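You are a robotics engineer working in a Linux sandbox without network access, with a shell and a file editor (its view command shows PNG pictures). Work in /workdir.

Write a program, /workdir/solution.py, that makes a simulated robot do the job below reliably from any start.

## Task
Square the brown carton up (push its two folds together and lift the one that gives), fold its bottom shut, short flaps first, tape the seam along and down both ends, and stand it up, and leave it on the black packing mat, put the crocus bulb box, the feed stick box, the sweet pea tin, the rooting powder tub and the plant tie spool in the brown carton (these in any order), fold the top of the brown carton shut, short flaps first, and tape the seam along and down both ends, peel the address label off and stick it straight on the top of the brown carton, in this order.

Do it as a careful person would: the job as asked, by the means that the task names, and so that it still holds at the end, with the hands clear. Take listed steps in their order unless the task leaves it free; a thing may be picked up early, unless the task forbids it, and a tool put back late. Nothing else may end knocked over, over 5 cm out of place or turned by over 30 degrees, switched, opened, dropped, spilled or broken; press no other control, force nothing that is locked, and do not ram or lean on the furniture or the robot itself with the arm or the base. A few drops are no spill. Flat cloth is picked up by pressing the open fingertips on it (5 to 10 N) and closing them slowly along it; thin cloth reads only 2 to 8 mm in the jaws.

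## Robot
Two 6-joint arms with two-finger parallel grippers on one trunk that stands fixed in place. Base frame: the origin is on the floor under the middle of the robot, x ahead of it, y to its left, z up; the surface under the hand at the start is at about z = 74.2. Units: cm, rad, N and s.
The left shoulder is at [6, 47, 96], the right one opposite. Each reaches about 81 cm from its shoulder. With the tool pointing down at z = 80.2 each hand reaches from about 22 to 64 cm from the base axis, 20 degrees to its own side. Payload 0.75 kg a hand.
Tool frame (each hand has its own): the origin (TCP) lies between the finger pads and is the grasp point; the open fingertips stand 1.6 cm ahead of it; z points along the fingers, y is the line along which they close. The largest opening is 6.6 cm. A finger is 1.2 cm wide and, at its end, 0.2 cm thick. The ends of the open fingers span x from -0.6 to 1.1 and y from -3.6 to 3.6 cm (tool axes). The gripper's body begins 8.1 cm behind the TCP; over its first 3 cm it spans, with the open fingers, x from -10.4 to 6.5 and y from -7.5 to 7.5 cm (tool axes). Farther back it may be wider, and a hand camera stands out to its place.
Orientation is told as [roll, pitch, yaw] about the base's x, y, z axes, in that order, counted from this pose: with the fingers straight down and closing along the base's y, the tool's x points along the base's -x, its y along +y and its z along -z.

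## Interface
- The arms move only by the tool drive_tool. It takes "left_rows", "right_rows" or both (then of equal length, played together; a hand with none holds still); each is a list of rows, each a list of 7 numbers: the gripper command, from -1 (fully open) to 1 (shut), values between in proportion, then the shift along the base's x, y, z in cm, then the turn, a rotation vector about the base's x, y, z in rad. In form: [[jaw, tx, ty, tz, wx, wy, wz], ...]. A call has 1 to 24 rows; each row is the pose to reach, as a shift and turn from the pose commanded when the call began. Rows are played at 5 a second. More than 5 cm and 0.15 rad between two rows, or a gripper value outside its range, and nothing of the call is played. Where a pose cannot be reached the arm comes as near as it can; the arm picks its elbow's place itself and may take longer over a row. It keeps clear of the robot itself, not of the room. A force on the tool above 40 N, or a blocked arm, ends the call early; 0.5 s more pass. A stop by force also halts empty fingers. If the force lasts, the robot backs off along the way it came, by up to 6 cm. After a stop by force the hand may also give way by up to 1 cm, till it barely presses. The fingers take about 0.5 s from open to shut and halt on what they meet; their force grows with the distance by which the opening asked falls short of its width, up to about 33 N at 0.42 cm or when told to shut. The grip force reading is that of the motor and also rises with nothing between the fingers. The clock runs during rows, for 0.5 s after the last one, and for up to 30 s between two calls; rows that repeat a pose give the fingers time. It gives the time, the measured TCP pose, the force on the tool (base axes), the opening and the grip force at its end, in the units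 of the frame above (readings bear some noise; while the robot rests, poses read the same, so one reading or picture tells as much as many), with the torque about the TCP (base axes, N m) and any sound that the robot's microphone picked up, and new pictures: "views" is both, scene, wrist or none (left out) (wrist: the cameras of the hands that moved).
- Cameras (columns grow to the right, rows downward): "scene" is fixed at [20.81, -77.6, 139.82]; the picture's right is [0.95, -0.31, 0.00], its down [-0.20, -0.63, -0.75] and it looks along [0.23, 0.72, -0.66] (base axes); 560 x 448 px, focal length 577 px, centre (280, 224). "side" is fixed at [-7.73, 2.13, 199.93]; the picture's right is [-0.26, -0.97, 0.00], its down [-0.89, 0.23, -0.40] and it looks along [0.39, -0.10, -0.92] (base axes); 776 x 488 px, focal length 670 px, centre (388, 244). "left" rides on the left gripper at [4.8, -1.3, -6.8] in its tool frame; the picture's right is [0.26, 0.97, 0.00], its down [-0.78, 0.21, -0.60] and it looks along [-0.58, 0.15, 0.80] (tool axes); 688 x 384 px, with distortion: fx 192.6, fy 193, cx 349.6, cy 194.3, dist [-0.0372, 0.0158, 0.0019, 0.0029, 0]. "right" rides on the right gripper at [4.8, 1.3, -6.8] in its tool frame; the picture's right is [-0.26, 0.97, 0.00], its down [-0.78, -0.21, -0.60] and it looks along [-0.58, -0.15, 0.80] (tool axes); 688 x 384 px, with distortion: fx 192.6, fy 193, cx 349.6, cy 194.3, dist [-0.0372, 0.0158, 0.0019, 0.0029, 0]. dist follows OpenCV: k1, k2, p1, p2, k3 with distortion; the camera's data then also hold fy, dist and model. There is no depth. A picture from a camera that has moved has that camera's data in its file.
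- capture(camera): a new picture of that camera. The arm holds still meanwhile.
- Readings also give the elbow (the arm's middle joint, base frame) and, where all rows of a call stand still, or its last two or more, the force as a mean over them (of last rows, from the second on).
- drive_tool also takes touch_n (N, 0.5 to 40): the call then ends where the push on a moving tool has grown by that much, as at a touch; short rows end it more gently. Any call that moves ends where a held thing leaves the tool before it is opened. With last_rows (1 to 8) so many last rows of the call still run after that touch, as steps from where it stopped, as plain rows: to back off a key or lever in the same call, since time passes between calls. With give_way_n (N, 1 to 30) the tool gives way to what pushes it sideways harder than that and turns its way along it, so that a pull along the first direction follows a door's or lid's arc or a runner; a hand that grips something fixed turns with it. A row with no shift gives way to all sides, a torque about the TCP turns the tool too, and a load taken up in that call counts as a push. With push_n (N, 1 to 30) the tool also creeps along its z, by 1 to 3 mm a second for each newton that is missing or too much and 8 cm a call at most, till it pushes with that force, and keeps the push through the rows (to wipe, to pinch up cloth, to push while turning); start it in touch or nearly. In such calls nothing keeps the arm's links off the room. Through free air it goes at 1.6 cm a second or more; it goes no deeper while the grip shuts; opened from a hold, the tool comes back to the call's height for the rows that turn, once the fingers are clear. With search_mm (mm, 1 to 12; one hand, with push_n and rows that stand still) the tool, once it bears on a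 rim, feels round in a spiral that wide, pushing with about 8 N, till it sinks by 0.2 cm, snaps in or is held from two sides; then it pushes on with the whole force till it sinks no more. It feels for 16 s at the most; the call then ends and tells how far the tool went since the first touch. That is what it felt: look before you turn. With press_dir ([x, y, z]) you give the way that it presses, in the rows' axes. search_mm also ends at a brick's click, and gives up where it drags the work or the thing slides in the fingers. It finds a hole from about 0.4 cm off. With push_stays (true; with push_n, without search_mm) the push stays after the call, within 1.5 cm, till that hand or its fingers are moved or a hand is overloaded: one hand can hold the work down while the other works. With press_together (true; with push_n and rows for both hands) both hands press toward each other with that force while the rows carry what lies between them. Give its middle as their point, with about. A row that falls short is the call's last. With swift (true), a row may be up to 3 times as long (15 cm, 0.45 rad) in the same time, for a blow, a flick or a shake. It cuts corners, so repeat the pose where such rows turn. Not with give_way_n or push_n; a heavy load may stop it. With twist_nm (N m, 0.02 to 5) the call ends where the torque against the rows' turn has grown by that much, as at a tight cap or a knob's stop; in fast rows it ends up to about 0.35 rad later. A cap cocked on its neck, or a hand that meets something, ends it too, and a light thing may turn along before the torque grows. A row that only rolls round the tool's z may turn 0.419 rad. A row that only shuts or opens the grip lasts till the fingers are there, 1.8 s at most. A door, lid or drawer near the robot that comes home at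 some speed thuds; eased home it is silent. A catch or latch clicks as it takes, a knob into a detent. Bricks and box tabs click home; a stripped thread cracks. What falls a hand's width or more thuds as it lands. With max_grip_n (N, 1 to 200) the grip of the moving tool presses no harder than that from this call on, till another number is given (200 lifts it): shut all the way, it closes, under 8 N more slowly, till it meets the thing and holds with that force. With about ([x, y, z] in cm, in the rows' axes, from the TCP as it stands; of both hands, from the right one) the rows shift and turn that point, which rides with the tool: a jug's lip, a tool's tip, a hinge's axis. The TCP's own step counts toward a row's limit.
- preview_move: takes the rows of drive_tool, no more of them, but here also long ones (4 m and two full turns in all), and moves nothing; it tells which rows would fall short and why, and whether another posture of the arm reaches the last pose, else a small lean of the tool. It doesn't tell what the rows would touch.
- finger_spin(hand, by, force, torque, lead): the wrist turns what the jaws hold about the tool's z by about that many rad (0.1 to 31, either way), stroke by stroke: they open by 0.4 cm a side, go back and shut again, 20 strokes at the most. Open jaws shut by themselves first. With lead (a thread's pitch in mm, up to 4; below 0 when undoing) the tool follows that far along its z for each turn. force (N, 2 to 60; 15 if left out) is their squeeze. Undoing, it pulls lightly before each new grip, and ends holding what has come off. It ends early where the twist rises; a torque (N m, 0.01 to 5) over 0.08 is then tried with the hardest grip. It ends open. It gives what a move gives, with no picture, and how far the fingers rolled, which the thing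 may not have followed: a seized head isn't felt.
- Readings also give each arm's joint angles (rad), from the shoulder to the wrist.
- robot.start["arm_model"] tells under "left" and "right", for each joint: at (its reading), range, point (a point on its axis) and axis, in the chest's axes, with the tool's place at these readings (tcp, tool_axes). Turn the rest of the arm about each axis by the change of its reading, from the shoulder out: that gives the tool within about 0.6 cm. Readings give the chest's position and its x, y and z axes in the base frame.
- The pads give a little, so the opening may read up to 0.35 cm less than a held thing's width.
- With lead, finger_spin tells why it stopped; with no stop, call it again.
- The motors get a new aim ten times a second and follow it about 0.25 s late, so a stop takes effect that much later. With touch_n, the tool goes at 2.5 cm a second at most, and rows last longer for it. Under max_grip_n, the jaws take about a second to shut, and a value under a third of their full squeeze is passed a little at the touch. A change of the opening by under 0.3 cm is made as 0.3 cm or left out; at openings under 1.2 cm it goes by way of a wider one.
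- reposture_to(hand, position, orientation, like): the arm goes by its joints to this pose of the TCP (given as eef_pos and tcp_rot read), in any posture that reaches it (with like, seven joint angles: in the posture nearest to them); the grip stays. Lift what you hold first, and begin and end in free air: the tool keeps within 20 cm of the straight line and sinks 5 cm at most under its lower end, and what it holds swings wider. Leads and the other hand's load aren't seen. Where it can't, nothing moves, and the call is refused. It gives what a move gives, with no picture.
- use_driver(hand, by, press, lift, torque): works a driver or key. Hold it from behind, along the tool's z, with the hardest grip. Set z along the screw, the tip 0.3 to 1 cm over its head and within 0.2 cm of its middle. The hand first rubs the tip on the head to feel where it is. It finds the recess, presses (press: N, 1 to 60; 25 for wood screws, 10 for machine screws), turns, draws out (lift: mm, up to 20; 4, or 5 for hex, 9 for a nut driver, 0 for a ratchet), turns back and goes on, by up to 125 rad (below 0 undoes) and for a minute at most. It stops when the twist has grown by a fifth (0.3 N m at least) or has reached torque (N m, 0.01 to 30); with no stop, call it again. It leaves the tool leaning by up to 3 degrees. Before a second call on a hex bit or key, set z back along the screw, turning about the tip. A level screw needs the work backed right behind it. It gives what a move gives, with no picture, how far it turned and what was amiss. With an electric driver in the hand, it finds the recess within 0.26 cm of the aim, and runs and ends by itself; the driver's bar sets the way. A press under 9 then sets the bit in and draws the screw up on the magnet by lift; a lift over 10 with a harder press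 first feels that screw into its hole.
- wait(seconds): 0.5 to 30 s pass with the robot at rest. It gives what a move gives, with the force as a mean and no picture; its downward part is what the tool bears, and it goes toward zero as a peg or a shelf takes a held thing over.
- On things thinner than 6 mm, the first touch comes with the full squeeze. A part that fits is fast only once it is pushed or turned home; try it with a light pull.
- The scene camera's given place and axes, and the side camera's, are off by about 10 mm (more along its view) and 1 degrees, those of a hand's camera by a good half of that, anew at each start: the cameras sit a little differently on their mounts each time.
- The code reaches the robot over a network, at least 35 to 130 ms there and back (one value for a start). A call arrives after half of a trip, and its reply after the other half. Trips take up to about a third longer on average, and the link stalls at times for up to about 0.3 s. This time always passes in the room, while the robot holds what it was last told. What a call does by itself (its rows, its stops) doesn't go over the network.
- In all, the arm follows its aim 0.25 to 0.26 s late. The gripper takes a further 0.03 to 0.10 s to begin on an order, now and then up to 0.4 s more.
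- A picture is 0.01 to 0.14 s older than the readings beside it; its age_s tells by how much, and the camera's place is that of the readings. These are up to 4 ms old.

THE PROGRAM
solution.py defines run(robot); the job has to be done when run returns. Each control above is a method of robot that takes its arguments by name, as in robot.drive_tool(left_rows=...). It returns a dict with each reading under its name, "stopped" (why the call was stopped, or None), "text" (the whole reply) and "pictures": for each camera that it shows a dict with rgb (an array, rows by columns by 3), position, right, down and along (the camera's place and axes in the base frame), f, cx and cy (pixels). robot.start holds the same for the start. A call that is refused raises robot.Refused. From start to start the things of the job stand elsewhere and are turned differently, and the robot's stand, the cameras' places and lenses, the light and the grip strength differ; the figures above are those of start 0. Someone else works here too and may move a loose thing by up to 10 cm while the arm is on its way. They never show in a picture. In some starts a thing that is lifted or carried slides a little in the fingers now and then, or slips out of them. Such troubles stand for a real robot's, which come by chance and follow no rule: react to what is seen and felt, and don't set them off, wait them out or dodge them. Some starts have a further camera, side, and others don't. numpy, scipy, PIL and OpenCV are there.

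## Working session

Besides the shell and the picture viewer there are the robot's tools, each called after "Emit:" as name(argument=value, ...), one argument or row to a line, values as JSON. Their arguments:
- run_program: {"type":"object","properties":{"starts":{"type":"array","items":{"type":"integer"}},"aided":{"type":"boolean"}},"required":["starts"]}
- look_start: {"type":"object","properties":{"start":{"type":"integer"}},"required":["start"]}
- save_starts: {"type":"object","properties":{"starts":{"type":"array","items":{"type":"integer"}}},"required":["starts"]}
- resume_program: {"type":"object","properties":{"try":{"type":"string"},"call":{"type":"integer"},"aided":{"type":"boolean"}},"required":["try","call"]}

Start 0 reads:
clock: 0.0
left_eef_pos: [34.21, 8.72, 98.44]
left_tcp_rot: [0.019, 0.014, -0.004]
left_contact_force: [0.2, 0.5, 0.1]
left_ft_torque: [0.04, -0.02, 0.02]
left_gripper_width: 6.61
left_gripper_force: 0.0
left_joint angles: [0.935, 0.438, 0.0, 1.208, 0.002, 1.52, 0.93]
left_elbow: [16.7, 32.39, 120.7]
right_eef_pos: [35.95, -21.26, 103.98]
right_tcp_rot: [-0.014, 0.014, 0.002]
right_contact_force: [-0.4, -0.1, 0.4]
right_ft_torque: [0.05, -0.04, -0.01]
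right_gripper_width: 6.61
right_gripper_force: 0.1
right_joint angles: [0.71, 0.134, 0.0, 1.47, 0.0, 1.559, 0.707]
right_elbow: [13.51, -40.48, 124.9]
chest position: [0.0, 0.0, 96.01]
chest axes: [[1.0, 0.0, 0.0], [0.0, 1.0, 0.0], [0.0, 0.0, 1.0]]
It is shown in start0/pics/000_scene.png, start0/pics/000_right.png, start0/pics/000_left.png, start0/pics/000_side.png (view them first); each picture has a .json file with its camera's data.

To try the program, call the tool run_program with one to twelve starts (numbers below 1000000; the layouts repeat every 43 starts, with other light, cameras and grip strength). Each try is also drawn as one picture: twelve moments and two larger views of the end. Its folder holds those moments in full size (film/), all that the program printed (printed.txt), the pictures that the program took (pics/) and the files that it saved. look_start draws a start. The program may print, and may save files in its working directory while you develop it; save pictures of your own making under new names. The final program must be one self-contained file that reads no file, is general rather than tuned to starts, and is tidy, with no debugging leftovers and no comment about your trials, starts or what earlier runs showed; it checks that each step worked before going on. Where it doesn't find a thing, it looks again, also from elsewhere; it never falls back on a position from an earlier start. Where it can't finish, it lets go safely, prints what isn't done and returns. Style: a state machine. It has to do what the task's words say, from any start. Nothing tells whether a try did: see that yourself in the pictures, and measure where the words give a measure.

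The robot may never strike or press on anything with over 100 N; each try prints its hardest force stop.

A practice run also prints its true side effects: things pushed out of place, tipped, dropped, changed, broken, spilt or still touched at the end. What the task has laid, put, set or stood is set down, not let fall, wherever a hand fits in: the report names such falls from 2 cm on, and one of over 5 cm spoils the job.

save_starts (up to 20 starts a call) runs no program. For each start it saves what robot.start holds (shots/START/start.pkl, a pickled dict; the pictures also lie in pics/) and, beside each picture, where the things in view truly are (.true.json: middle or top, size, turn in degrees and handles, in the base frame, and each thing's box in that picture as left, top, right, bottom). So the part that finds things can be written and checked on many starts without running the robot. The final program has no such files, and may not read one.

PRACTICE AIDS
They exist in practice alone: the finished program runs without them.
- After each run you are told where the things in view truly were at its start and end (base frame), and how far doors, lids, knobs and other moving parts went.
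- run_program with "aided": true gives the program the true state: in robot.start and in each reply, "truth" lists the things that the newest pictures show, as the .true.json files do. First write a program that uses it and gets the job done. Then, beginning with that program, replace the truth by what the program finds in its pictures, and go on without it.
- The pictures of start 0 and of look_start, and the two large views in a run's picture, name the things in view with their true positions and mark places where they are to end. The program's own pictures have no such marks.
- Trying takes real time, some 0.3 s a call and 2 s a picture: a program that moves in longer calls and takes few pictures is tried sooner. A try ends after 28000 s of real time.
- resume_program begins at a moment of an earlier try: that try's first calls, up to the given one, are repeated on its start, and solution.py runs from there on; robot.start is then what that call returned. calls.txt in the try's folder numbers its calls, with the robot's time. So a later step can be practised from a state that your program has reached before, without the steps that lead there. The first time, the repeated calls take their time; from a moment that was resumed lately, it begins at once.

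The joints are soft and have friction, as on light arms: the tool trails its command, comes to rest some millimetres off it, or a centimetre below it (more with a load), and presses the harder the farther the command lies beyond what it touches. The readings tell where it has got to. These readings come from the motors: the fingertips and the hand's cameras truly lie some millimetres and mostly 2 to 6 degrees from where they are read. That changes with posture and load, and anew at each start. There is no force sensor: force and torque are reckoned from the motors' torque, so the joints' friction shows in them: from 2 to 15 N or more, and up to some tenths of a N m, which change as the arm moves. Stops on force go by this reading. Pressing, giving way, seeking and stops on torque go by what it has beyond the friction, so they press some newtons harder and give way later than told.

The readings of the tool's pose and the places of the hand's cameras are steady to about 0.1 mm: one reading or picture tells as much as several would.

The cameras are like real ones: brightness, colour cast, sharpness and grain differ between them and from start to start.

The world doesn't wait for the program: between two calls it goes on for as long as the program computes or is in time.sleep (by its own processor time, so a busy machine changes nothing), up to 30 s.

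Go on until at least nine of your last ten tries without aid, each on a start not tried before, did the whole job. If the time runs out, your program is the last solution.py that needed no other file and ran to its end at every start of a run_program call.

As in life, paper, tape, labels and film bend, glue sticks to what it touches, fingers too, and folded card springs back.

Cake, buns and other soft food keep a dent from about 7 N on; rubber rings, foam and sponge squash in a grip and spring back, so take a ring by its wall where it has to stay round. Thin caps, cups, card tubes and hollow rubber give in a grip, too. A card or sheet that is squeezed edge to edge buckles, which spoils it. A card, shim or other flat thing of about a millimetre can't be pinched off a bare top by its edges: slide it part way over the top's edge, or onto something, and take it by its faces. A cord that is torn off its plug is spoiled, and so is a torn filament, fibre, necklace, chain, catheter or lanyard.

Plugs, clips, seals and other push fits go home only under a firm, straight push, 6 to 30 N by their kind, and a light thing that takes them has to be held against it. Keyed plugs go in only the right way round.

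```bash
cd /workdir; ls -laR . | head -50; cat start0/pics/*.json; nproc; free -g; python3 -c "import numpy, scipy, cv2, PIL; print(numpy.__version__, scipy.__version__, cv2.__version__, PIL.__version__)"
```

```text
.:
total 16
drwxr-xr-x  4 agent agent 4096 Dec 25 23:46 .
drwxr-xr-x 22 root  root  4096 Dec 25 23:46 ..
drwxr-xr-x  2 agent agent 4096 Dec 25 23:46 pics
drwxr-xr-x  3 agent agent 4096 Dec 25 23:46 start0

./pics:
total 8
drwxr-xr-x 2 agent agent 4096 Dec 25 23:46 .
drwxr-xr-x 4 agent agent 4096 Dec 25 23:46 ..

./start0:
total 12
drwxr-xr-x 3 agent agent 4096 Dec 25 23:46 .
drwxr-xr-x 4 agent agent 4096 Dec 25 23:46 ..
drwxr-xr-x 2 agent agent 4096 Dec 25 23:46 pics

./start0/pics:
total 1840
drwxr-xr-x 2 agent agent   4096 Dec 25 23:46 .
drwxr-xr-x 3 agent agent   4096 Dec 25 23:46 ..
-rw-r--r-- 1 agent agent    271 Jan  1  1970 000_left.json
-rw-r--r-- 1 agent agent 428704 Jan  1  1970 000_left.png
-rw-r--r-- 1 agent agent    276 Jan  1  1970 000_right.json
-rw-r--r-- 1 agent agent 366388 Jan  1  1970 000_right.png
-rw-r--r-- 1 agent agent    196 Jan  1  1970 000_scene.json
-rw-r--r-- 1 agent agent 381073 Jan  1  1970 000_scene.png
-rw-r--r-- 1 agent agent    192 Jan  1  1970 000_side.json
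-rw-r--r-- 1 agent agent 672710 Jan  1  1970 000_side.png
{"position": [29.5, 7.36, 105.29], "right": [-0.252, 0.9675, 0.0223], "down": [0.7858, 0.1911, 0.5883], "along": [0.5648, 0.1658, -0.8084], "f": 192.6, "cx": 349.6, "cy": 194.3, "fy": 193.0, "dist": [-0.0372, 0.0158, 0.0019, 0.0029, 0], "model": "radial", "age_s": 0.019}{"position": [31.24, -19.93, 110.83], "right": [0.2535, 0.9672, -0.0166], "down": [0.7855, -0.1959, 0.587], "along": [0.5645, -0.1618, -0.8094], "f": 192.6, "cx": 349.6, "cy": 194.3, "fy": 193.0, "dist": [-0.0372, 0.0158, 0.0019, 0.0029, 0], "model": "radial", "age_s": 0.024}{"position": [20.81, -77.6, 139.82], "right": [0.9508, -0.3099, 0.0], "down": [-0.2038, -0.6253, -0.7533], "along": [0.2335, 0.7162, -0.6576], "f": 577.3, "cx": 280.0, "cy": 224.0, "age_s": 0.055}{"position": [-7.73, 2.13, 199.93], "right": [-0.2565, -0.9665, 0.0], "down": [-0.8853, 0.2349, -0.4014], "along": [0.388, -0.103, -0.9159], "f": 670.4, "cx": 388.0, "cy": 244.0, "age_s": 0.1}2
               total        used        free      shared  buff/cache   available
Mem:               3           0           3           0           0           3
Swap:              0           0           0
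2.3.5 1.16.1 4.12.0 12.3.0
```

View /workdir/start0/pics/000_scene.png

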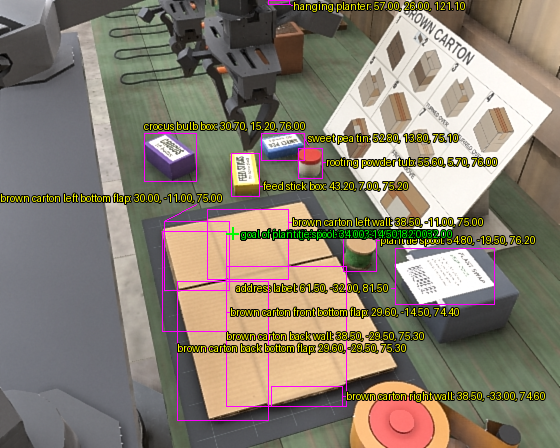

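View /workdir/start0/pics/000_side.png

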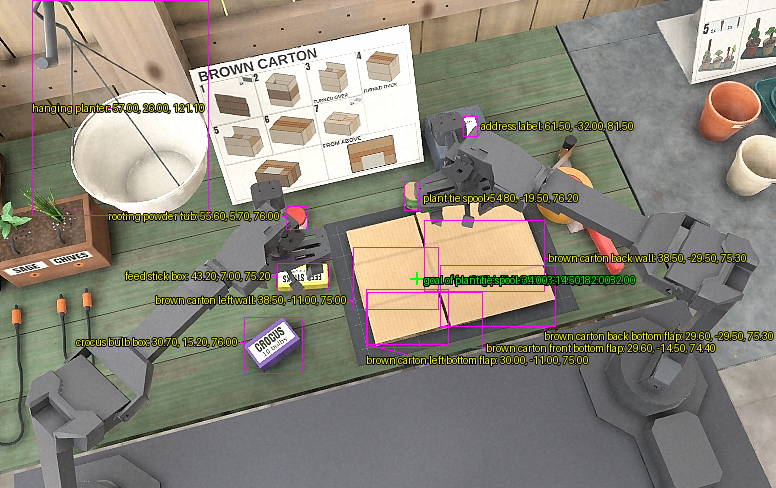

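View /workdir/start0/pics/000_left.png

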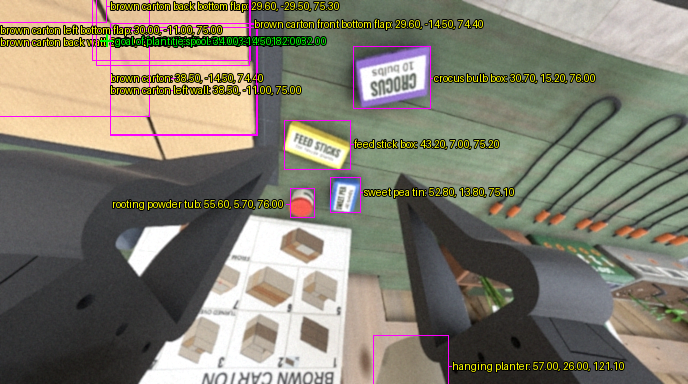

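View /workdir/start0/pics/000_right.png

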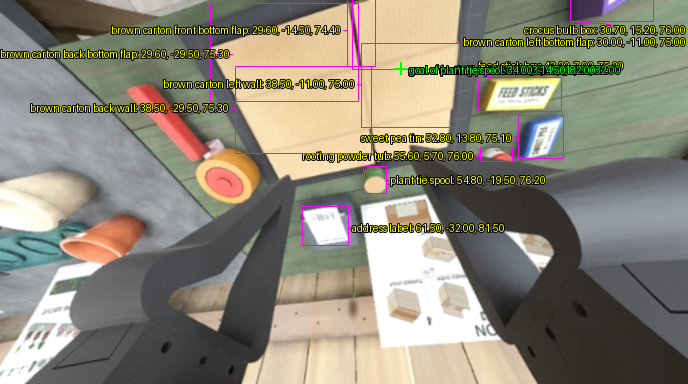

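Emit:
save_starts(
  starts=[0,1,2,3,4,5,6,7,8,9,10,11,12,13,14,15,16,17,18,19],
)

```text
shots/0: start.pkl, pics/000_scene.true.json, pics/000_right.true.json, pics/000_left.true.json, pics/000_side.true.json
shots/1: start.pkl, pics/000_scene.true.json, pics/000_right.true.json, pics/000_left.true.json, pics/000_side.true.json
shots/2: start.pkl, pics/000_scene.true.json, pics/000_right.true.json, pics/000_left.true.json, pics/000_side.true.json
shots/3: start.pkl, pics/000_scene.true.json, pics/000_right.true.json, pics/000_left.true.json, pics/000_side.true.json
shots/4: start.pkl, pics/000_scene.true.json, pics/000_right.true.json, pics/000_left.true.json, pics/000_side.true.json
shots/5: start.pkl, pics/000_scene.true.json, pics/000_right.true.json, pics/000_left.true.json, pics/000_side.true.json
shots/6: start.pkl, pics/000_scene.true.json, pics/000_right.true.json, pics/000_left.true.json, pics/000_side.true.json
shots/7: start.pkl, pics/000_scene.true.json, pics/000_right.true.json, pics/000_left.true.json, pics/000_side.true.json
shots/8: start.pkl, pics/000_scene.true.json, pics/000_right.true.json, pics/000_left.true.json, pics/000_side.true.json
shots/9: start.pkl, pics/000_scene.true.json, pics/000_right.true.json, pics/000_left.true.json, pics/000_side.true.json
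shots/10: start.pkl, pics/000_scene.true.json, pics/000_right.true.json, pics/000_left.true.json, pics/000_side.true.json
shots/11: start.pkl, pics/000_scene.true.json, pics/000_right.true.json, pics/000_left.true.json, pics/000_side.true.json
shots/12: start.pkl, pics/000_scene.true.json, pics/000_right.true.json, pics/000_left.true.json, pics/000_side.true.json
shots/13: start.pkl, pics/000_scene.true.json, pics/000_right.true.json, pics/000_left.true.json, pics/000_side.true.json
shots/14: start.pkl, pics/000_scene.true.json, pics/000_right.true.json, pics/000_left.true.json, pics/000_side.true.json
shots/15: start.pkl, pics/000_scene.true.json, pics/000_right.true.json, pics/000_left.true.json, pics/000_side.true.json
shots/16: start.pkl, pics/000_scene.true.json, pics/000_right.true.json, pics/000_left.true.json, pics/000_side.true.json
shots/17: start.pkl, pics/000_scene.true.json, pics/000_right.true.json, pics/000_left.true.json, pics/000_side.true.json
shots/18: start.pkl, pics/000_scene.true.json, pics/000_right.true.json, pics/000_left.true.json, pics/000_side.true.json
shots/19: start.pkl, pics/000_scene.true.json, pics/000_right.true.json, pics/000_left.true.json, pics/000_side.true.json
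```

```bash
cd /workdir; ls shots/0 shots/0/pics; cat shots/0/pics/000_side.true.json | python3 -m json.tool | tr -d '\n ' | sed 's/{"name/\n{"name/g'; echo; python3 -c "
import pickle
d=pickle.load(open('shots/0/start.pkl','rb'))
for k,v in d.items():
    if k!='pictures': print(k, ':', v)
for k,v in d['pictures'].items(): print(k, {a:b for a,b in v.items() if a!='rgb'})
"
```

```text
shots/0:
pics
start.pkl

shots/0/pics:
000_left.json
000_left.png
000_left.true.json
000_right.json
000_right.png
000_right.true.json
000_scene.json
000_scene.png
000_scene.true.json
000_side.json
000_side.png
000_side.true.json
{"time_s":0.0,"things":[
{"name":"browncarton","centre":[38.5,-14.5,74.4],"size":[22.0,10.1,0.4],"yaw":-90.0,"tilt":0,"foot_top_z":[74.2,74.5]},
{"name":"blackpackingmat","top":[38.5,-22.0,74.2],"size":[44.0,30.0],"yaw":90.0},
{"name":"crocusbulbbox","centre":[30.7,15.2,76.0],"size":[9.0,5.5,4.0],"yaw":-66.0,"tilt":0,"foot_top_z":[74.0,78.0],"box":[244,317,302,373]},
{"name":"browncartoninside","top":[34.0,-14.5,82.0],"size":[20.8,13.8],"yaw":-90.0},
{"name":"feedstickbox","centre":[43.2,7.0,75.2],"size":[10.0,4.5,2.4],"yaw":80.0,"tilt":0,"foot_top_z":[74.0,76.4],"box":[277,263,329,291]},
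{"name":"sweetpeatin","centre":[52.8,13.8,75.1],"size":[7.5,5.0,2.2],"yaw":-177.0,"tilt":0,"foot_top_z":[74.0,76.2]},
{"name":"rootingpowdertub","centre":[55.6,5.7,76.0],"size":[4.4,4.4,4.0],"yaw":-179.0,"tilt":0,"foot_top_z":[74.0,78.0],"box":[286,206,307,229]},
{"name":"planttiespool","centre":[54.8,-19.5,76.2],"size":[4.5,4.5,4.0],"yaw":-24.0,"tilt":4,"foot_top_z":[73.9,78.4],"box":[404,181,419,210]},
{"name":"addresslabel","centre":[61.5,-32.0,81.5],"size":[7.6,11.4,0.0],"yaw":-90.0,"tilt":0,"foot_top_z":[81.4,81.6],"box":[463,116,477,136]},
{"name":"hangingplanter","centre":[57.0,26.0,121.1],"size":[21.2,21.2,43.8],"yaw":90.0,"tilt":0,"foot_top_z":[99.2,143.0],"box":[32,0,208,215]},
{"name":"browncartonbackwall","centre":[38.5,-29.5,75.3],"moves":"turns","axis":[-1.0,0.0,0.0],"pivot":[38.5,-40.5,75.1],"now":178.0,"shut_open":[90.0,0.0],"box":[424,220,544,291]},
{"name":"browncartonbackbottomflap","centre":[29.6,-29.5,75.3],"handles":[[26.6,-33.1,75.3]],"moves":"turns","axis":[0.0,-1.0,0.0],"pivot":[33.4,-29.5,75.3],"now":0.0,"shut_open":[90.0,0.0],"box":[440,265,555,326]},
{"name":"browncartonleftwall","centre":[38.5,-11.0,75.0],"moves":"turns","axis":[-1.0,0.0,0.0],"pivot":[38.5,-18.5,75.1],"now":2.0,"shut_open":[90.0,0.0],"box":[353,247,438,309]},
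{"name":"browncartonfrontbottomflap","centre":[29.6,-14.5,74.4],"handles":[[26.6,-10.9,74.4]],"moves":"turns","axis":[0.0,1.0,0.0],"pivot":[33.4,-14.5,74.4],"now":0.0,"shut_open":[90.0,0.0],"box":[367,292,482,347]},
{"name":"browncartonleftbottomflap","centre":[30.0,-11.0,75.0],"handles":[[27.0,-13.4,75.1]],"moves":"turns","axis":[0.0,-1.0,0.03],"pivot":[33.8,-11.0,75.0],"now":0.0,"shut_open":[90.0,0.0],"box":[366,289,448,344]},
{"name":"browncartonrightwall","centre":[38.5,-33.0,74.6],"moves":"turns","axis":[-1.0,0.0,0.0],"pivot":[38.5,-25.5,74.5],"now":2.0,"shut_open":[90.0,0.0]}]}
stopped : None
text : clock: 0.0
left_eef_pos: [34.21, 8.72, 98.44]
left_tcp_rot: [0.019, 0.014, -0.004]
left_contact_force: [0.2, 0.5, 0.1]
left_ft_torque: [0.04, -0.02, 0.02]
left_gripper_width: 6.61
left_gripper_force: 0.0
left_joint angles: [0.935, 0.438, 0.0, 1.208, 0.002, 1.52, 0.93]
left_elbow: [16.7, 32.39, 120.7]
right_eef_pos: [35.95, -21.26, 103.98]
right_tcp_rot: [-0.014, 0.014, 0.002]
right_contact_force: [-0.4, -0.1, 0.4]
right_ft_torque: [0.05, -0.04, -0.01]
right_gripper_width: 6.61
right_gripper_force: 0.1
right_joint angles: [0.71, 0.134, 0.0, 1.47, 0.0, 1.559, 0.707]
right_elbow: [13.51, -40.48, 124.9]
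chest position: [0.0, 0.0, 96.01]
chest axes: [[1.0, 0.0, 0.0], [0.0, 1.0, 0.0], [0.0, 0.0, 1.0]]
clock : 0.0
left_eef_pos : [34.21, 8.72, 98.44]
left_tcp_rot : [0.019, 0.014, -0.004]
left_contact_force : [0.2, 0.5, 0.1]
left_ft_torque : [0.04, -0.02, 0.02]
left_gripper_width : 6.61
left_gripper_force : 0.0
left_joint angles : [0.935, 0.438, 0.0, 1.208, 0.002, 1.52, 0.93]
left_elbow : [16.7, 32.39, 120.7]
right_eef_pos : [35.95, -21.26, 103.98]
right_tcp_rot : [-0.014, 0.014, 0.002]
right_contact_force : [-0.4, -0.1, 0.4]
right_ft_torque : [0.05, -0.04, -0.01]
right_gripper_width : 6.61
right_gripper_force : 0.1
right_joint angles : [0.71, 0.134, 0.0, 1.47, 0.0, 1.559, 0.707]
right_elbow : [13.51, -40.48, 124.9]
chest position : [0.0, 0.0, 96.01]
chest axes : [[1.0, 0.0, 0.0], [0.0, 1.0, 0.0], [0.0, 0.0, 1.0]]
arm_model : {'left': {'at': [0.93585, 0.43738, 0.0, 1.20812, 0.00122, 1.52001, 0.93113], 'range': [[-3.05433, 3.05433], [-1.81514, 1.22173], [0.0, 0.0], [0.03491, 3.10669], [-3.05433, 3.05433], [-1.8326, 2.19911], [-3.05433, 3.05433]], 'point': [[6.0, 47.0, -4.8], [6.0, 47.0, 0.0], [6.0, 47.0, 0.0], [16.74, 32.43, 24.65], [28.57, 16.37, 23.16], [34.48, 8.34, 22.42], [34.32, 8.54, 11.94]], 'axis': [[0.0, 0.0, -1.0], [0.8051, 0.5932, 0.0], [0.0, 0.0, 0.0], [0.8051, 0.5932, 0.0], [-0.5915, 0.8028, 0.0746], [0.805, 0.5932, -0.0013], [0.0152, -0.0185, 0.9997]], 'slides': [False, False, False, False, False, False, False], 'tcp': [34.19, 8.71, 2.45], 'tool_axes': [[-0.9999, 0.0037, 0.0145], [0.004, 0.9998, 0.0184], [-0.0144, 0.0185, -0.9997]]}, 'right': {'at': [0.71035, 0.13422, 0.0, 1.46904, -0.00035, 1.55875, 0.70721], 'range': [[-3.05433, 3.05433], [-1.81514, 1.22173], [0.0, 0.0], [0.03491, 3.10669], [-3.05433, 3.05433], [-1.8326, 2.19911], [-3.05433, 3.05433]], 'point':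 [[6.0, -47.0, -4.81], [6.0, -47.0, 0.0], [6.0, -47.0, 0.0], [13.52, -40.53, 28.93], [28.67, -27.5, 28.29], [36.25, -20.98, 27.96], [36.09, -21.12, 17.49]], 'axis': [[0.0, 0.0, 1.0], [-0.6522, 0.7581, 0.0], [0.0, 0.0, 0.0], [-0.6522, 0.7581, 0.0], [0.7577, 0.6518, -0.0324], [-0.6522, 0.7581, -0.0004], [-0.0152, -0.0136, -0.9998]], 'slides': [False, False, False, False, False, False, False], 'tcp': [35.95, -21.25, 7.99], 'tool_axes': [[-0.9999, -0.0023, 0.0144], [-0.0025, 0.9999, -0.0135], [-0.0144, -0.0136, -0.9998]]}}
scene {'position': array([ 20.81, -77.6 , 139.82]), 'right': array([ 0.9508, -0.3099,  0.    ]), 'down': array([-0.2038, -0.6253, -0.7533]), 'along': array([ 0.2335,  0.7162, -0.6576]), 'f': 577.3, 'cx': 280.0, 'cy': 224.0, 'age_s': 0.055}
right {'position': array([ 31.24, -19.93, 110.83]), 'right': array([ 0.2535,  0.9672, -0.0166]), 'down': array([ 0.7855, -0.1959,  0.587 ]), 'along': array([ 0.5645, -0.1618, -0.8094]), 'f': 192.6, 'cx': 349.6, 'cy': 194.3, 'fy': 193.0, 'dist': array([-0.0372,  0.0158,  0.0019,  0.0029,  0.    ]), 'model': 'radial', 'age_s': 0.024}
left {'position': array([ 29.5 ,   7.36, 105.29]), 'right': array([-0.252 ,  0.9675,  0.0223]), 'down': array([0.7858, 0.1911, 0.5883]), 'along': array([ 0.5648,  0.1658, -0.8084]), 'f': 192.6, 'cx': 349.6, 'cy': 194.3, 'fy': 193.0, 'dist': array([-0.0372,  0.0158,  0.0019,  0.0029,  0.    ]), 'model': 'radial', 'age_s': 0.019}
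side {'position': array([ -7.73,   2.13, 199.93]), 'right': array([-0.2565, -0.9665,  0.    ]), 'down': array([-0.8853,  0.2349, -0.4014]), 'along': array([ 0.388 , -0.103 , -0.9159]), 'f': 670.4, 'cx': 388.0, 'cy': 244.0, 'age_s': 0.1}
```

Emit:
save_starts(
  starts=[20,21,22,23,24,25,26,27,28,29,30,31,32,33,34,35,36,37,38,39],
)

```text
shots/20: start.pkl, pics/000_scene.true.json, pics/000_right.true.json, pics/000_left.true.json, pics/000_side.true.json
shots/21: start.pkl, pics/000_scene.true.json, pics/000_right.true.json, pics/000_left.true.json, pics/000_side.true.json
shots/22: start.pkl, pics/000_scene.true.json, pics/000_right.true.json, pics/000_left.true.json, pics/000_side.true.json
shots/23: start.pkl, pics/000_scene.true.json, pics/000_right.true.json, pics/000_left.true.json, pics/000_side.true.json
shots/24: start.pkl, pics/000_scene.true.json, pics/000_right.true.json, pics/000_left.true.json, pics/000_side.true.json
start 25: the simulator could not run this start; take another
shots/26: start.pkl, pics/000_scene.true.json, pics/000_right.true.json, pics/000_left.true.json, pics/000_side.true.json
shots/27: start.pkl, pics/000_scene.true.json, pics/000_right.true.json, pics/000_left.true.json, pics/000_side.true.json
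shots/28: start.pkl, pics/000_scene.true.json, pics/000_right.true.json, pics/000_left.true.json, pics/000_side.true.json
shots/29: start.pkl, pics/000_scene.true.json, pics/000_right.true.json, pics/000_left.true.json, pics/000_side.true.json
shots/30: start.pkl, pics/000_scene.true.json, pics/000_right.true.json, pics/000_left.true.json, pics/000_side.true.json
shots/31: start.pkl, pics/000_scene.true.json, pics/000_right.true.json, pics/000_left.true.json, pics/000_side.true.json
shots/32: start.pkl, pics/000_scene.true.json, pics/000_right.true.json, pics/000_left.true.json, pics/000_side.true.json
shots/33: start.pkl, pics/000_scene.true.json, pics/000_right.true.json, pics/000_left.true.json, pics/000_side.true.json
shots/34: start.pkl, pics/000_scene.true.json, pics/000_right.true.json, pics/000_left.true.json, pics/000_side.true.json
shots/35: start.pkl, pics/000_scene.true.json, pics/000_right.true.json, pics/000_left.true.json, pics/000_side.true.json
shots/36: start.pkl, pics/000_scene.true.json, pics/000_right.true.json, pics/000_left.true.json, pics/000_side.true.json
shots/37: start.pkl, pics/000_scene.true.json, pics/000_right.true.json, pics/000_left.true.json, pics/000_side.true.json
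shots/38: start.pkl, pics/000_scene.true.json, pics/000_right.true.json, pics/000_left.true.json, pics/000_side.true.json
shots/39: start.pkl, pics/000_scene.true.json, pics/000_right.true.json, pics/000_left.true.json, pics/000_side.true.json
```

```bash
cd /workdir; mkdir -p tools tmp; cat > tools/summ.py <<'E'
import json,glob,pickle,os,sys
for s in range(0,50):
    if not os.path.exists(f'shots/{s}/start.pkl'): continue
    T={}
    for f in glob.glob(f'shots/{s}/pics/*.true.json'):
        for t in json.load(open(f))['things']: T.setdefault(t['name'],t)
    d=pickle.load(open(f'shots/{s}/start.pkl','rb'))
    print('==',s,list(d['pictures'].keys()), d['left_eef_pos'],d['right_eef_pos'],d['chest position'], d['pictures']['scene']['position'], d['pictures']['scene']['rgb'].shape)
    for n,t in T.items():
        if 'moves' in t: continue
        print('   ',n,t.get('centre',t.get('top')),t.get('size'),t.get('yaw'))
E
python3 tools/summ.py | head -150
```

```text
== 0 ['scene', 'right', 'left', 'side'] [34.21, 8.72, 98.44] [35.95, -21.26, 103.98] [0.0, 0.0, 96.01] [ 20.81 -77.6  139.82] (448, 560, 3)
    brown carton [38.5, -14.5, 74.4] [22.0, 10.1, 0.4] -90.0
    black packing mat [38.5, -22.0, 74.2] [44.0, 30.0] 90.0
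    crocus bulb box [30.7, 15.2, 76.0] [9.0, 5.5, 4.0] -66.0
    brown carton inside [34.0, -14.5, 82.0] [20.8, 13.8] -90.0
    feed stick box [43.2, 7.0, 75.2] [10.0, 4.5, 2.4] 80.0
    sweet pea tin [52.8, 13.8, 75.1] [7.5, 5.0, 2.2] -177.0
    rooting powder tub [55.6, 5.7, 76.0] [4.4, 4.4, 4.0] -179.0
    plant tie spool [54.8, -19.5, 76.2] [4.5, 4.5, 4.0] -24.0
    address label [61.5, -32.0, 81.5] [7.6, 11.4, 0.0] -90.0
    hanging planter [57.0, 26.0, 121.1] [21.2, 21.2, 43.8] 90.0
== 1 ['scene', 'right', 'left', 'side'] [31.21, 16.75, 105.51] [27.77, -7.8, 103.69] [-0.01, 0.0, 96.01] [ 21.64 -63.48 143.46] (448, 560, 3)
    brown carton [43.5, -4.5, 74.4] [22.0, 10.1, 0.4] -90.0
    black packing mat [43.5, -12.0, 74.2] [44.0, 30.0] 90.0
    crocus bulb box [33.4, 26.6, 76.0] [9.0, 5.5, 4.0] -2.0
    brown carton inside [39.0, -4.5, 82.0] [20.8, 13.8] -90.0
    feed stick box [45.0, 17.5, 75.2] [10.0, 4.5, 2.4] -87.0
    sweet pea tin [54.8, 19.4, 75.1] [7.5, 5.0, 2.2] -78.0
    rooting powder tub [63.9, 13.9, 76.0] [4.4, 4.4, 4.0] 16.0
    plant tie spool [47.3, 27.4, 76.0] [4.5, 4.5, 4.0] 109.0
    address label [66.5, -22.0, 81.5] [7.6, 11.4, 0.0] -90.0
    hanging planter [62.0, 36.0, 121.1] [21.2, 21.2, 43.8] 90.0
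== 2 ['scene', 'right', 'left', 'side'] [28.19, 6.65, 104.16] [36.16, -20.83, 96.88] [0.01, 0.0, 95.99] [-17.61  52.53 183.95] (448, 560, 3)
    brown carton [36.2, -11.1, 74.4] [22.0, 10.1, 0.4] -73.0
    black packing mat [43.5, -17.0, 74.2] [44.0, 30.0] 90.0
    crocus bulb box [34.3, 7.1, 76.1] [9.0, 5.5, 4.0] 172.0
    brown carton inside [32.0, -12.5, 82.0] [20.8, 13.8] -73.0
    feed stick box [59.5, 22.8, 75.2] [10.0, 4.5, 2.4] -48.0
    sweet pea tin [46.3, 9.3, 75.1] [7.5, 5.0, 2.2] 21.0
    rooting powder tub [61.1, -2.6, 76.0] [4.4, 4.4, 4.0] 120.0
    plant tie spool [62.3, -15.4, 76.0] [4.5, 4.5, 4.0] -76.0
    address label [68.2, -29.1, 81.5] [7.6, 11.4, 0.0] -79.0
== 3 ['scene', 'right', 'left', 'side'] [39.31, 22.65, 99.11] [34.16, -8.62, 98.39] [-0.02, -0.0, 96.01] [ 73.21 -42.36 159.05] (448, 560, 3)
    brown carton [31.6, 0.5, 74.4] [22.0, 10.1, 0.4] -79.0
    black packing mat [38.5, -7.0, 74.2] [44.0, 30.0] 90.0
    crocus bulb box [35.0, 19.3, 76.1] [9.0, 5.5, 4.0] 103.0
    brown carton inside [27.3, -0.3, 82.0] [20.8, 13.8] -79.0
    feed stick box [33.5, 36.3, 75.2] [10.0, 4.5, 2.4] 9.0
    sweet pea tin [47.6, 28.1, 75.1] [7.5, 5.0, 2.2] 17.0
    rooting powder tub [57.7, 8.9, 76.0] [4.4, 4.4, 4.0] -31.0
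    plant tie spool [56.1, -9.3, 76.1] [4.5, 4.5, 4.0] 132.0
    address label [65.8, -18.9, 81.5] [7.6, 11.4, 0.0] -101.0
    hanging planter [57.0, 41.0, 121.1] [21.2, 21.2, 43.8] 90.0
== 4 ['scene', 'right', 'left', 'side'] [28.16, 6.62, 104.33] [38.58, -24.85, 99.17] [-0.01, -0.0, 96.01] [  3.16  35.27 160.84] (448, 560, 3)
    brown carton [33.5, -14.1, 74.4] [22.0, 10.1, 0.4] -88.0
    black packing mat [38.5, -17.0, 74.2] [44.0, 30.0] 90.0
    crocus bulb box [31.0, 9.3, 76.1] [9.0, 5.5, 4.0] 113.0
    brown carton inside [29.0, -14.3, 82.0] [20.8, 13.8] -88.0
    feed stick box [39.9, 25.0, 75.2] [10.0, 4.5, 2.4] 160.0
    sweet pea tin [42.6, 14.3, 75.1] [7.5, 5.0, 2.2] 2.0
    rooting powder tub [55.3, 1.9, 76.1] [4.4, 4.4, 4.0] 94.0
    plant tie spool [57.0, -12.5, 76.0] [4.5, 4.5, 4.0] -43.0
    address label [57.7, -27.8, 81.5] [7.6, 11.4, 0.0] -86.0
== 5 ['scene', 'right', 'left', 'side'] [33.42, 11.43, 99.35] [36.7, -19.9, 101.34] [0.02, 0.0, 96.0] [ 16.82  61.93 138.9 ] (448, 560, 3)
    brown carton [34.9, -6.2, 74.4] [22.0, 10.1, 0.4] -96.0
    black packing mat [38.5, -12.0, 74.2] [44.0, 30.0] 90.0
    crocus bulb box [30.2, 16.5, 76.0] [9.0, 5.5, 4.0] -65.0
    brown carton inside [30.5, -5.8, 82.0] [20.8, 13.8] -96.0
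    feed stick box [44.6, 15.3, 75.3] [10.0, 4.5, 2.4] 50.0
    sweet pea tin [55.5, -7.6, 75.2] [7.5, 5.0, 2.2] -153.0
    rooting powder tub [55.1, 12.7, 76.0] [4.4, 4.4, 4.0] 79.0
    plant tie spool [56.0, 2.3, 76.1] [4.5, 4.5, 4.0] -165.0
    address label [59.4, -24.1, 81.5] [7.6, 11.4, 0.0] -99.0
== 6 ['scene', 'right', 'left', 'side'] [34.53, 7.4, 100.37] [31.21, -16.67, 106.76] [-0.01, -0.0, 96.01] [  2.81 -72.7  136.24] (448, 560, 3)
    brown carton [38.5, -14.5, 74.4] [22.0, 10.1, 0.4] -90.0
    black packing mat [38.5, -22.0, 74.2] [44.0, 30.0] 90.0
    crocus bulb box [27.1, 14.5, 76.0] [9.0, 5.5, 4.0] 120.0
    brown carton inside [34.0, -14.5, 82.0] [20.8, 13.8] -90.0
    feed stick box [40.0, 7.5, 75.2] [10.0, 4.5, 2.4] -87.0
    sweet pea tin [52.8, 9.1, 75.1] [7.5, 5.0, 2.2] 77.0
    rooting powder tub [57.0, 0.0, 76.0] [4.4, 4.4, 4.0] -90.0
    plant tie spool [47.7, 1.2, 76.2] [4.5, 4.5, 4.0] 81.0
    address label [61.5, -32.0, 81.5] [7.6, 11.4, 0.0] -90.0
    hanging planter [57.0, 26.0, 121.1] [21.2, 21.2, 43.8] 90.0
== 7 ['scene', 'right', 'left', 'side'] [32.18, 14.78, 104.2] [38.99, -14.55, 97.09] [0.01, 0.0, 96.02] [  5.5   90.77 148.27] (448, 560, 3)
    brown carton [45.1, -8.2, 74.4] [22.0, 10.1, 0.4] -96.0
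    black packing mat [43.5, -17.0, 74.2] [44.0, 30.0] 90.0
    crocus bulb box [34.0, 21.4, 76.0] [9.0, 5.5, 4.0] -70.0
    brown carton inside [40.7, -7.8, 82.0] [20.8, 13.8] -96.0
    feed stick box [44.7, 14.8, 75.2] [10.0, 4.5, 2.4] 83.0
    sweet pea tin [31.9, 10.6, 75.1] [7.5, 5.0, 2.2] 169.0
    rooting powder tub [60.3, 17.2, 76.0] [4.4, 4.4, 4.0] -147.0
    plant tie spool [60.0, -9.9, 76.1] [4.5, 4.5, 4.0] -87.0
    address label [66.2, -27.8, 81.5] [7.6, 11.4, 0.0] -89.0
== 8 ['scene', 'right', 'left', 'side'] [40.25, 23.22, 98.41] [28.16, -6.18, 106.24] [-0.01, -0.01, 96.01] [ 25.89 -61.57 142.91] (448, 560, 3)
    brown carton [43.5, 0.5, 74.4] [22.0, 10.1, 0.4] -90.0
    black packing mat [43.5, -7.0, 74.2] [44.0, 30.0] 90.0
    crocus bulb box [33.1, 24.5, 76.0] [9.0, 5.5, 4.0] 45.0
    brown carton inside [39.0, 0.5, 82.0] [20.8, 13.8] -90.0
    feed stick box [45.0, 22.5, 75.2] [10.0, 4.5, 2.4] -87.0
    sweet pea tin [62.1, 8.4, 75.1] [7.5, 5.0, 2.2] -88.0
    rooting powder tub [61.2, 18.4, 76.0] [4.4, 4.4, 4.0] -54.0
    plant tie spool [61.0, 26.7, 76.0] [4.5, 4.5, 4.0] -120.0
    address label [66.5, -17.0, 81.5] [7.6, 11.4, 0.0] -90.0
    hanging planter [62.0, 41.0, 121.1] [21.2, 21.2, 43.8] 90.0
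== 9 ['scene', 'right', 'left', 'side'] [31.32, 16.45, 107.52] [33.74, -10.18, 100.38] [-0.01, -0.0, 96.02] [ 19.17  61.56 147.23] (448, 560, 3)
    brown carton [43.5, 0.5, 74.4] [22.0, 10.1, 0.4] -90.0
    black packing mat [43.5, -7.0, 74.2] [44.0, 30.0] 90.0
    crocus bulb box [34.0, 24.7, 76.0] [9.0, 5.5, 4.0] 116.0
    brown carton inside [39.0, 0.5, 82.0] [20.8, 13.8] -90.0
    feed stick box [46.3, 31.3, 75.2] [10.0, 4.5, 2.4] -90.0
    sweet pea tin [55.9, 26.1, 75.1] [7.5, 5.0, 2.2] -70.0
    rooting powder tub [63.9, 21.2, 76.0] [4.4, 4.4, 4.0] -90.0
    plant tie spool [64.1, 12.9, 76.0] [4.5, 4.5, 4.0] -165.0
    address label [66.5, -17.0, 81.5] [7.6, 11.4, 0.0] -90.0
== 10 ['scene', 'right', 'left', 'side'] [32.44, 14.17, 100.91] [31.22, -16.55, 105.86] [0.01, -0.0, 96.01] [  7.63 -67.37 140.03] (448, 560, 3)
    brown carton [38.5, -9.5, 74.4] [22.0, 10.1, 0.4] -90.0
    black packing mat [38.5, -17.0, 74.2] [44.0, 30.0] 90.0
    crocus bulb box [31.0, 12.0, 76.0] [9.0, 5.5, 4.0] -87.0
    brown carton inside [34.0, -9.5, 82.0] [20.8, 13.8] -90.0
    feed stick box [40.1, 20.9, 75.2] [10.0, 4.5, 2.4] 173.0
    sweet pea tin [49.3, 7.8, 75.2] [7.5, 5.0, 2.2] 139.0
    rooting powder tub [39.4, 11.2, 76.0] [4.4, 4.4, 4.0] -33.0
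    plant tie spool [58.2, 9.9, 76.0] [4.5, 4.5, 4.0] 96.0
    address label [61.5, -27.0, 81.5] [7.6, 11.4, 0.0] -90.0
    hanging planter [57.0, 31.0, 121.1] [21.2, 21.2, 43.8] 90.0
== 11 ['scene', 'right', 'left', 'side'] [42.49, 30.93, 105.63] [34.37, -7.65, 101.51] [0.01, -0.01, 95.99] [ 64.12 -48.71 157.75] (448, 560, 3)
    black packing mat [38.5, -7.0, 74.2] [44.0, 30.0] 90.0
    crocus bulb box [32.8, 30.0, 76.0] [9.0, 5.5, 4.0] 114.0
    brown carton inside [29.4, -3.4, 82.0] [20.8, 13.8] -74.0
    feed stick box [41.5, 19.4, 75.2] [10.0, 4.5, 2.4] 166.0
    sweet pea tin [56.0, 31.2, 75.1] [7.5, 5.0, 2.2] 73.0
    rooting powder tub [57.5, 20.6, 76.0] [4.4, 4.4, 4.0] -120.0
    plant tie spool [56.3, 9.5, 76.0] [4.5, 4.5, 4.0] 111.0
    address label [64.1, -21.3, 81.5] [7.6, 11.4, 0.0] -87.0
    hanging planter [57.0, 41.0, 121.1] [21.2, 21.2, 43.8] 90.0
== 12 ['scene', 'right', 'left', 'side'] [34.42, 7.91, 103.83] [31.54, -16.05, 106.3] [0.01, -0.0, 96.01] [  5.55 -69.4  188.86] (448, 560, 3)
    brown carton [38.8, -14.9, 74.4] [22.0, 10.1, 0.4] -98.0
    black packing mat [43.5, -17.0, 74.2] [44.0, 30.0] 90.0
    crocus bulb box [33.1, 9.8, 76.0] [9.0, 5.5, 4.0] 179.0
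    brown carton inside [34.4, -14.3, 82.0] [20.8, 13.8] -98.0
    feed stick box [43.9, 19.2, 75.2] [10.0, 4.5, 2.4] -71.0
    sweet pea tin [51.1, 6.9, 75.3] [7.5, 5.0, 2.2] 144.0
    rooting powder tub [59.9, 10.0, 76.0] [4.4, 4.4, 4.0] -78.0
    plant tie spool [61.0, -8.6, 76.1] [4.5, 4.5, 4.0] 159.0
    address label [63.0, -27.5, 81.5] [7.6, 11.4, 0.0] -90.0
    hanging planter [62.0, 31.0, 121.1] [21.2, 21.2, 43.8] 90.0
== 13 ['scene', 'right', 'left', 'side'] [36.63, 20.11, 103.13] [28.0, -6.89, 103.42] [0.0, -0.01, 95.99] [ 26.63  68.88 150.28] (448, 560, 3)
    brown carton [40.4, -4.4, 74.4] [22.0, 10.1, 0.4] -74.0
    black packing mat [43.5, -2.0, 74.2] [44.0, 30.0] 90.0
    crocus bulb box [31.6, 24.7, 76.1] [9.0, 5.5, 4.0] -94.0
    brown carton inside [36.2, -5.6, 82.0] [20.8, 13.8] -74.0
    feed stick box [51.0, 30.7, 75.2] [10.0, 4.5, 2.4] -121.0
    sweet pea tin [34.2, 40.8, 75.1] [7.5, 5.0, 2.2] 73.0
    rooting powder tub [61.8, 25.8, 76.0] [4.4, 4.4, 4.0] -72.0
    plant tie spool [62.0, 15.4, 76.0] [4.5, 4.5, 4.0] -32.0
    address label [69.8, -16.1, 81.5] [7.6, 11.4, 0.0] -82.0
== 14 ['scene', 'right', 'left', 'side'] [34.26, 69.58, 98.03] [32.73, -13.25, 105.8] [0.01, 0.01, 95.99] [-12.74 -92.26 157.05] (448, 560, 3)
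    brown carton [43.5, -9.5, 74.4] [22.0, 10.1, 0.4] -90.0
    black packing mat [43.5, -17.0, 74.2] [44.0, 30.0] 90.0Traceback (most recent call last):
  File "/workdir/tools/summ.py", line 11, in <module>
    print('   ',n,t.get('centre',t.get('top')),t.get('size'),t.get('yaw'))
    ~~~~~^^^^^^^^^^^^^^^^^^^^^^^^^^^^^^^^^^^^^^^^^^^^^^^^^^^^^^^^^^^^^^^^^
BrokenPipeError: [Errno 32] Broken pipe
```

```bash
cd /workdir; cat > tools/mont.py <<'E'
import pickle,sys,numpy as np,cv2,os
cam=sys.argv[1]; ss=[int(a) for a in sys.argv[3:]]
ims=[]
for s in ss:
    d=pickle.load(open(f'shots/{s}/start.pkl','rb'))
    im=d['pictures'][cam]['rgb'][:,:,::-1].copy()
    cv2.putText(im,str(s),(5,25),0,0.9,(0,255,255),2)
    ims.append(im)
H=max(i.shape[0] for i in ims);W=max(i.shape[1] for i in ims)
n=3 if cam=='scene' else 2
rows=(len(ims)+n-1)//n
M=np.zeros((rows*H,n*W,3),np.uint8)
for k,i in enumerate(ims): M[k//n*H:k//n*H+i.shape[0],k%n*W:k%n*W+i.shape[1]]=i
cv2.imwrite(sys.argv[2],M)
E
python3 tools/mont.py scene tmp/m1.png 0 1 2 3 4 5 6 7 8; python3 tools/mont.py side tmp/m2.png 0 1 2 3 4 5
```

```text
(no output)
```

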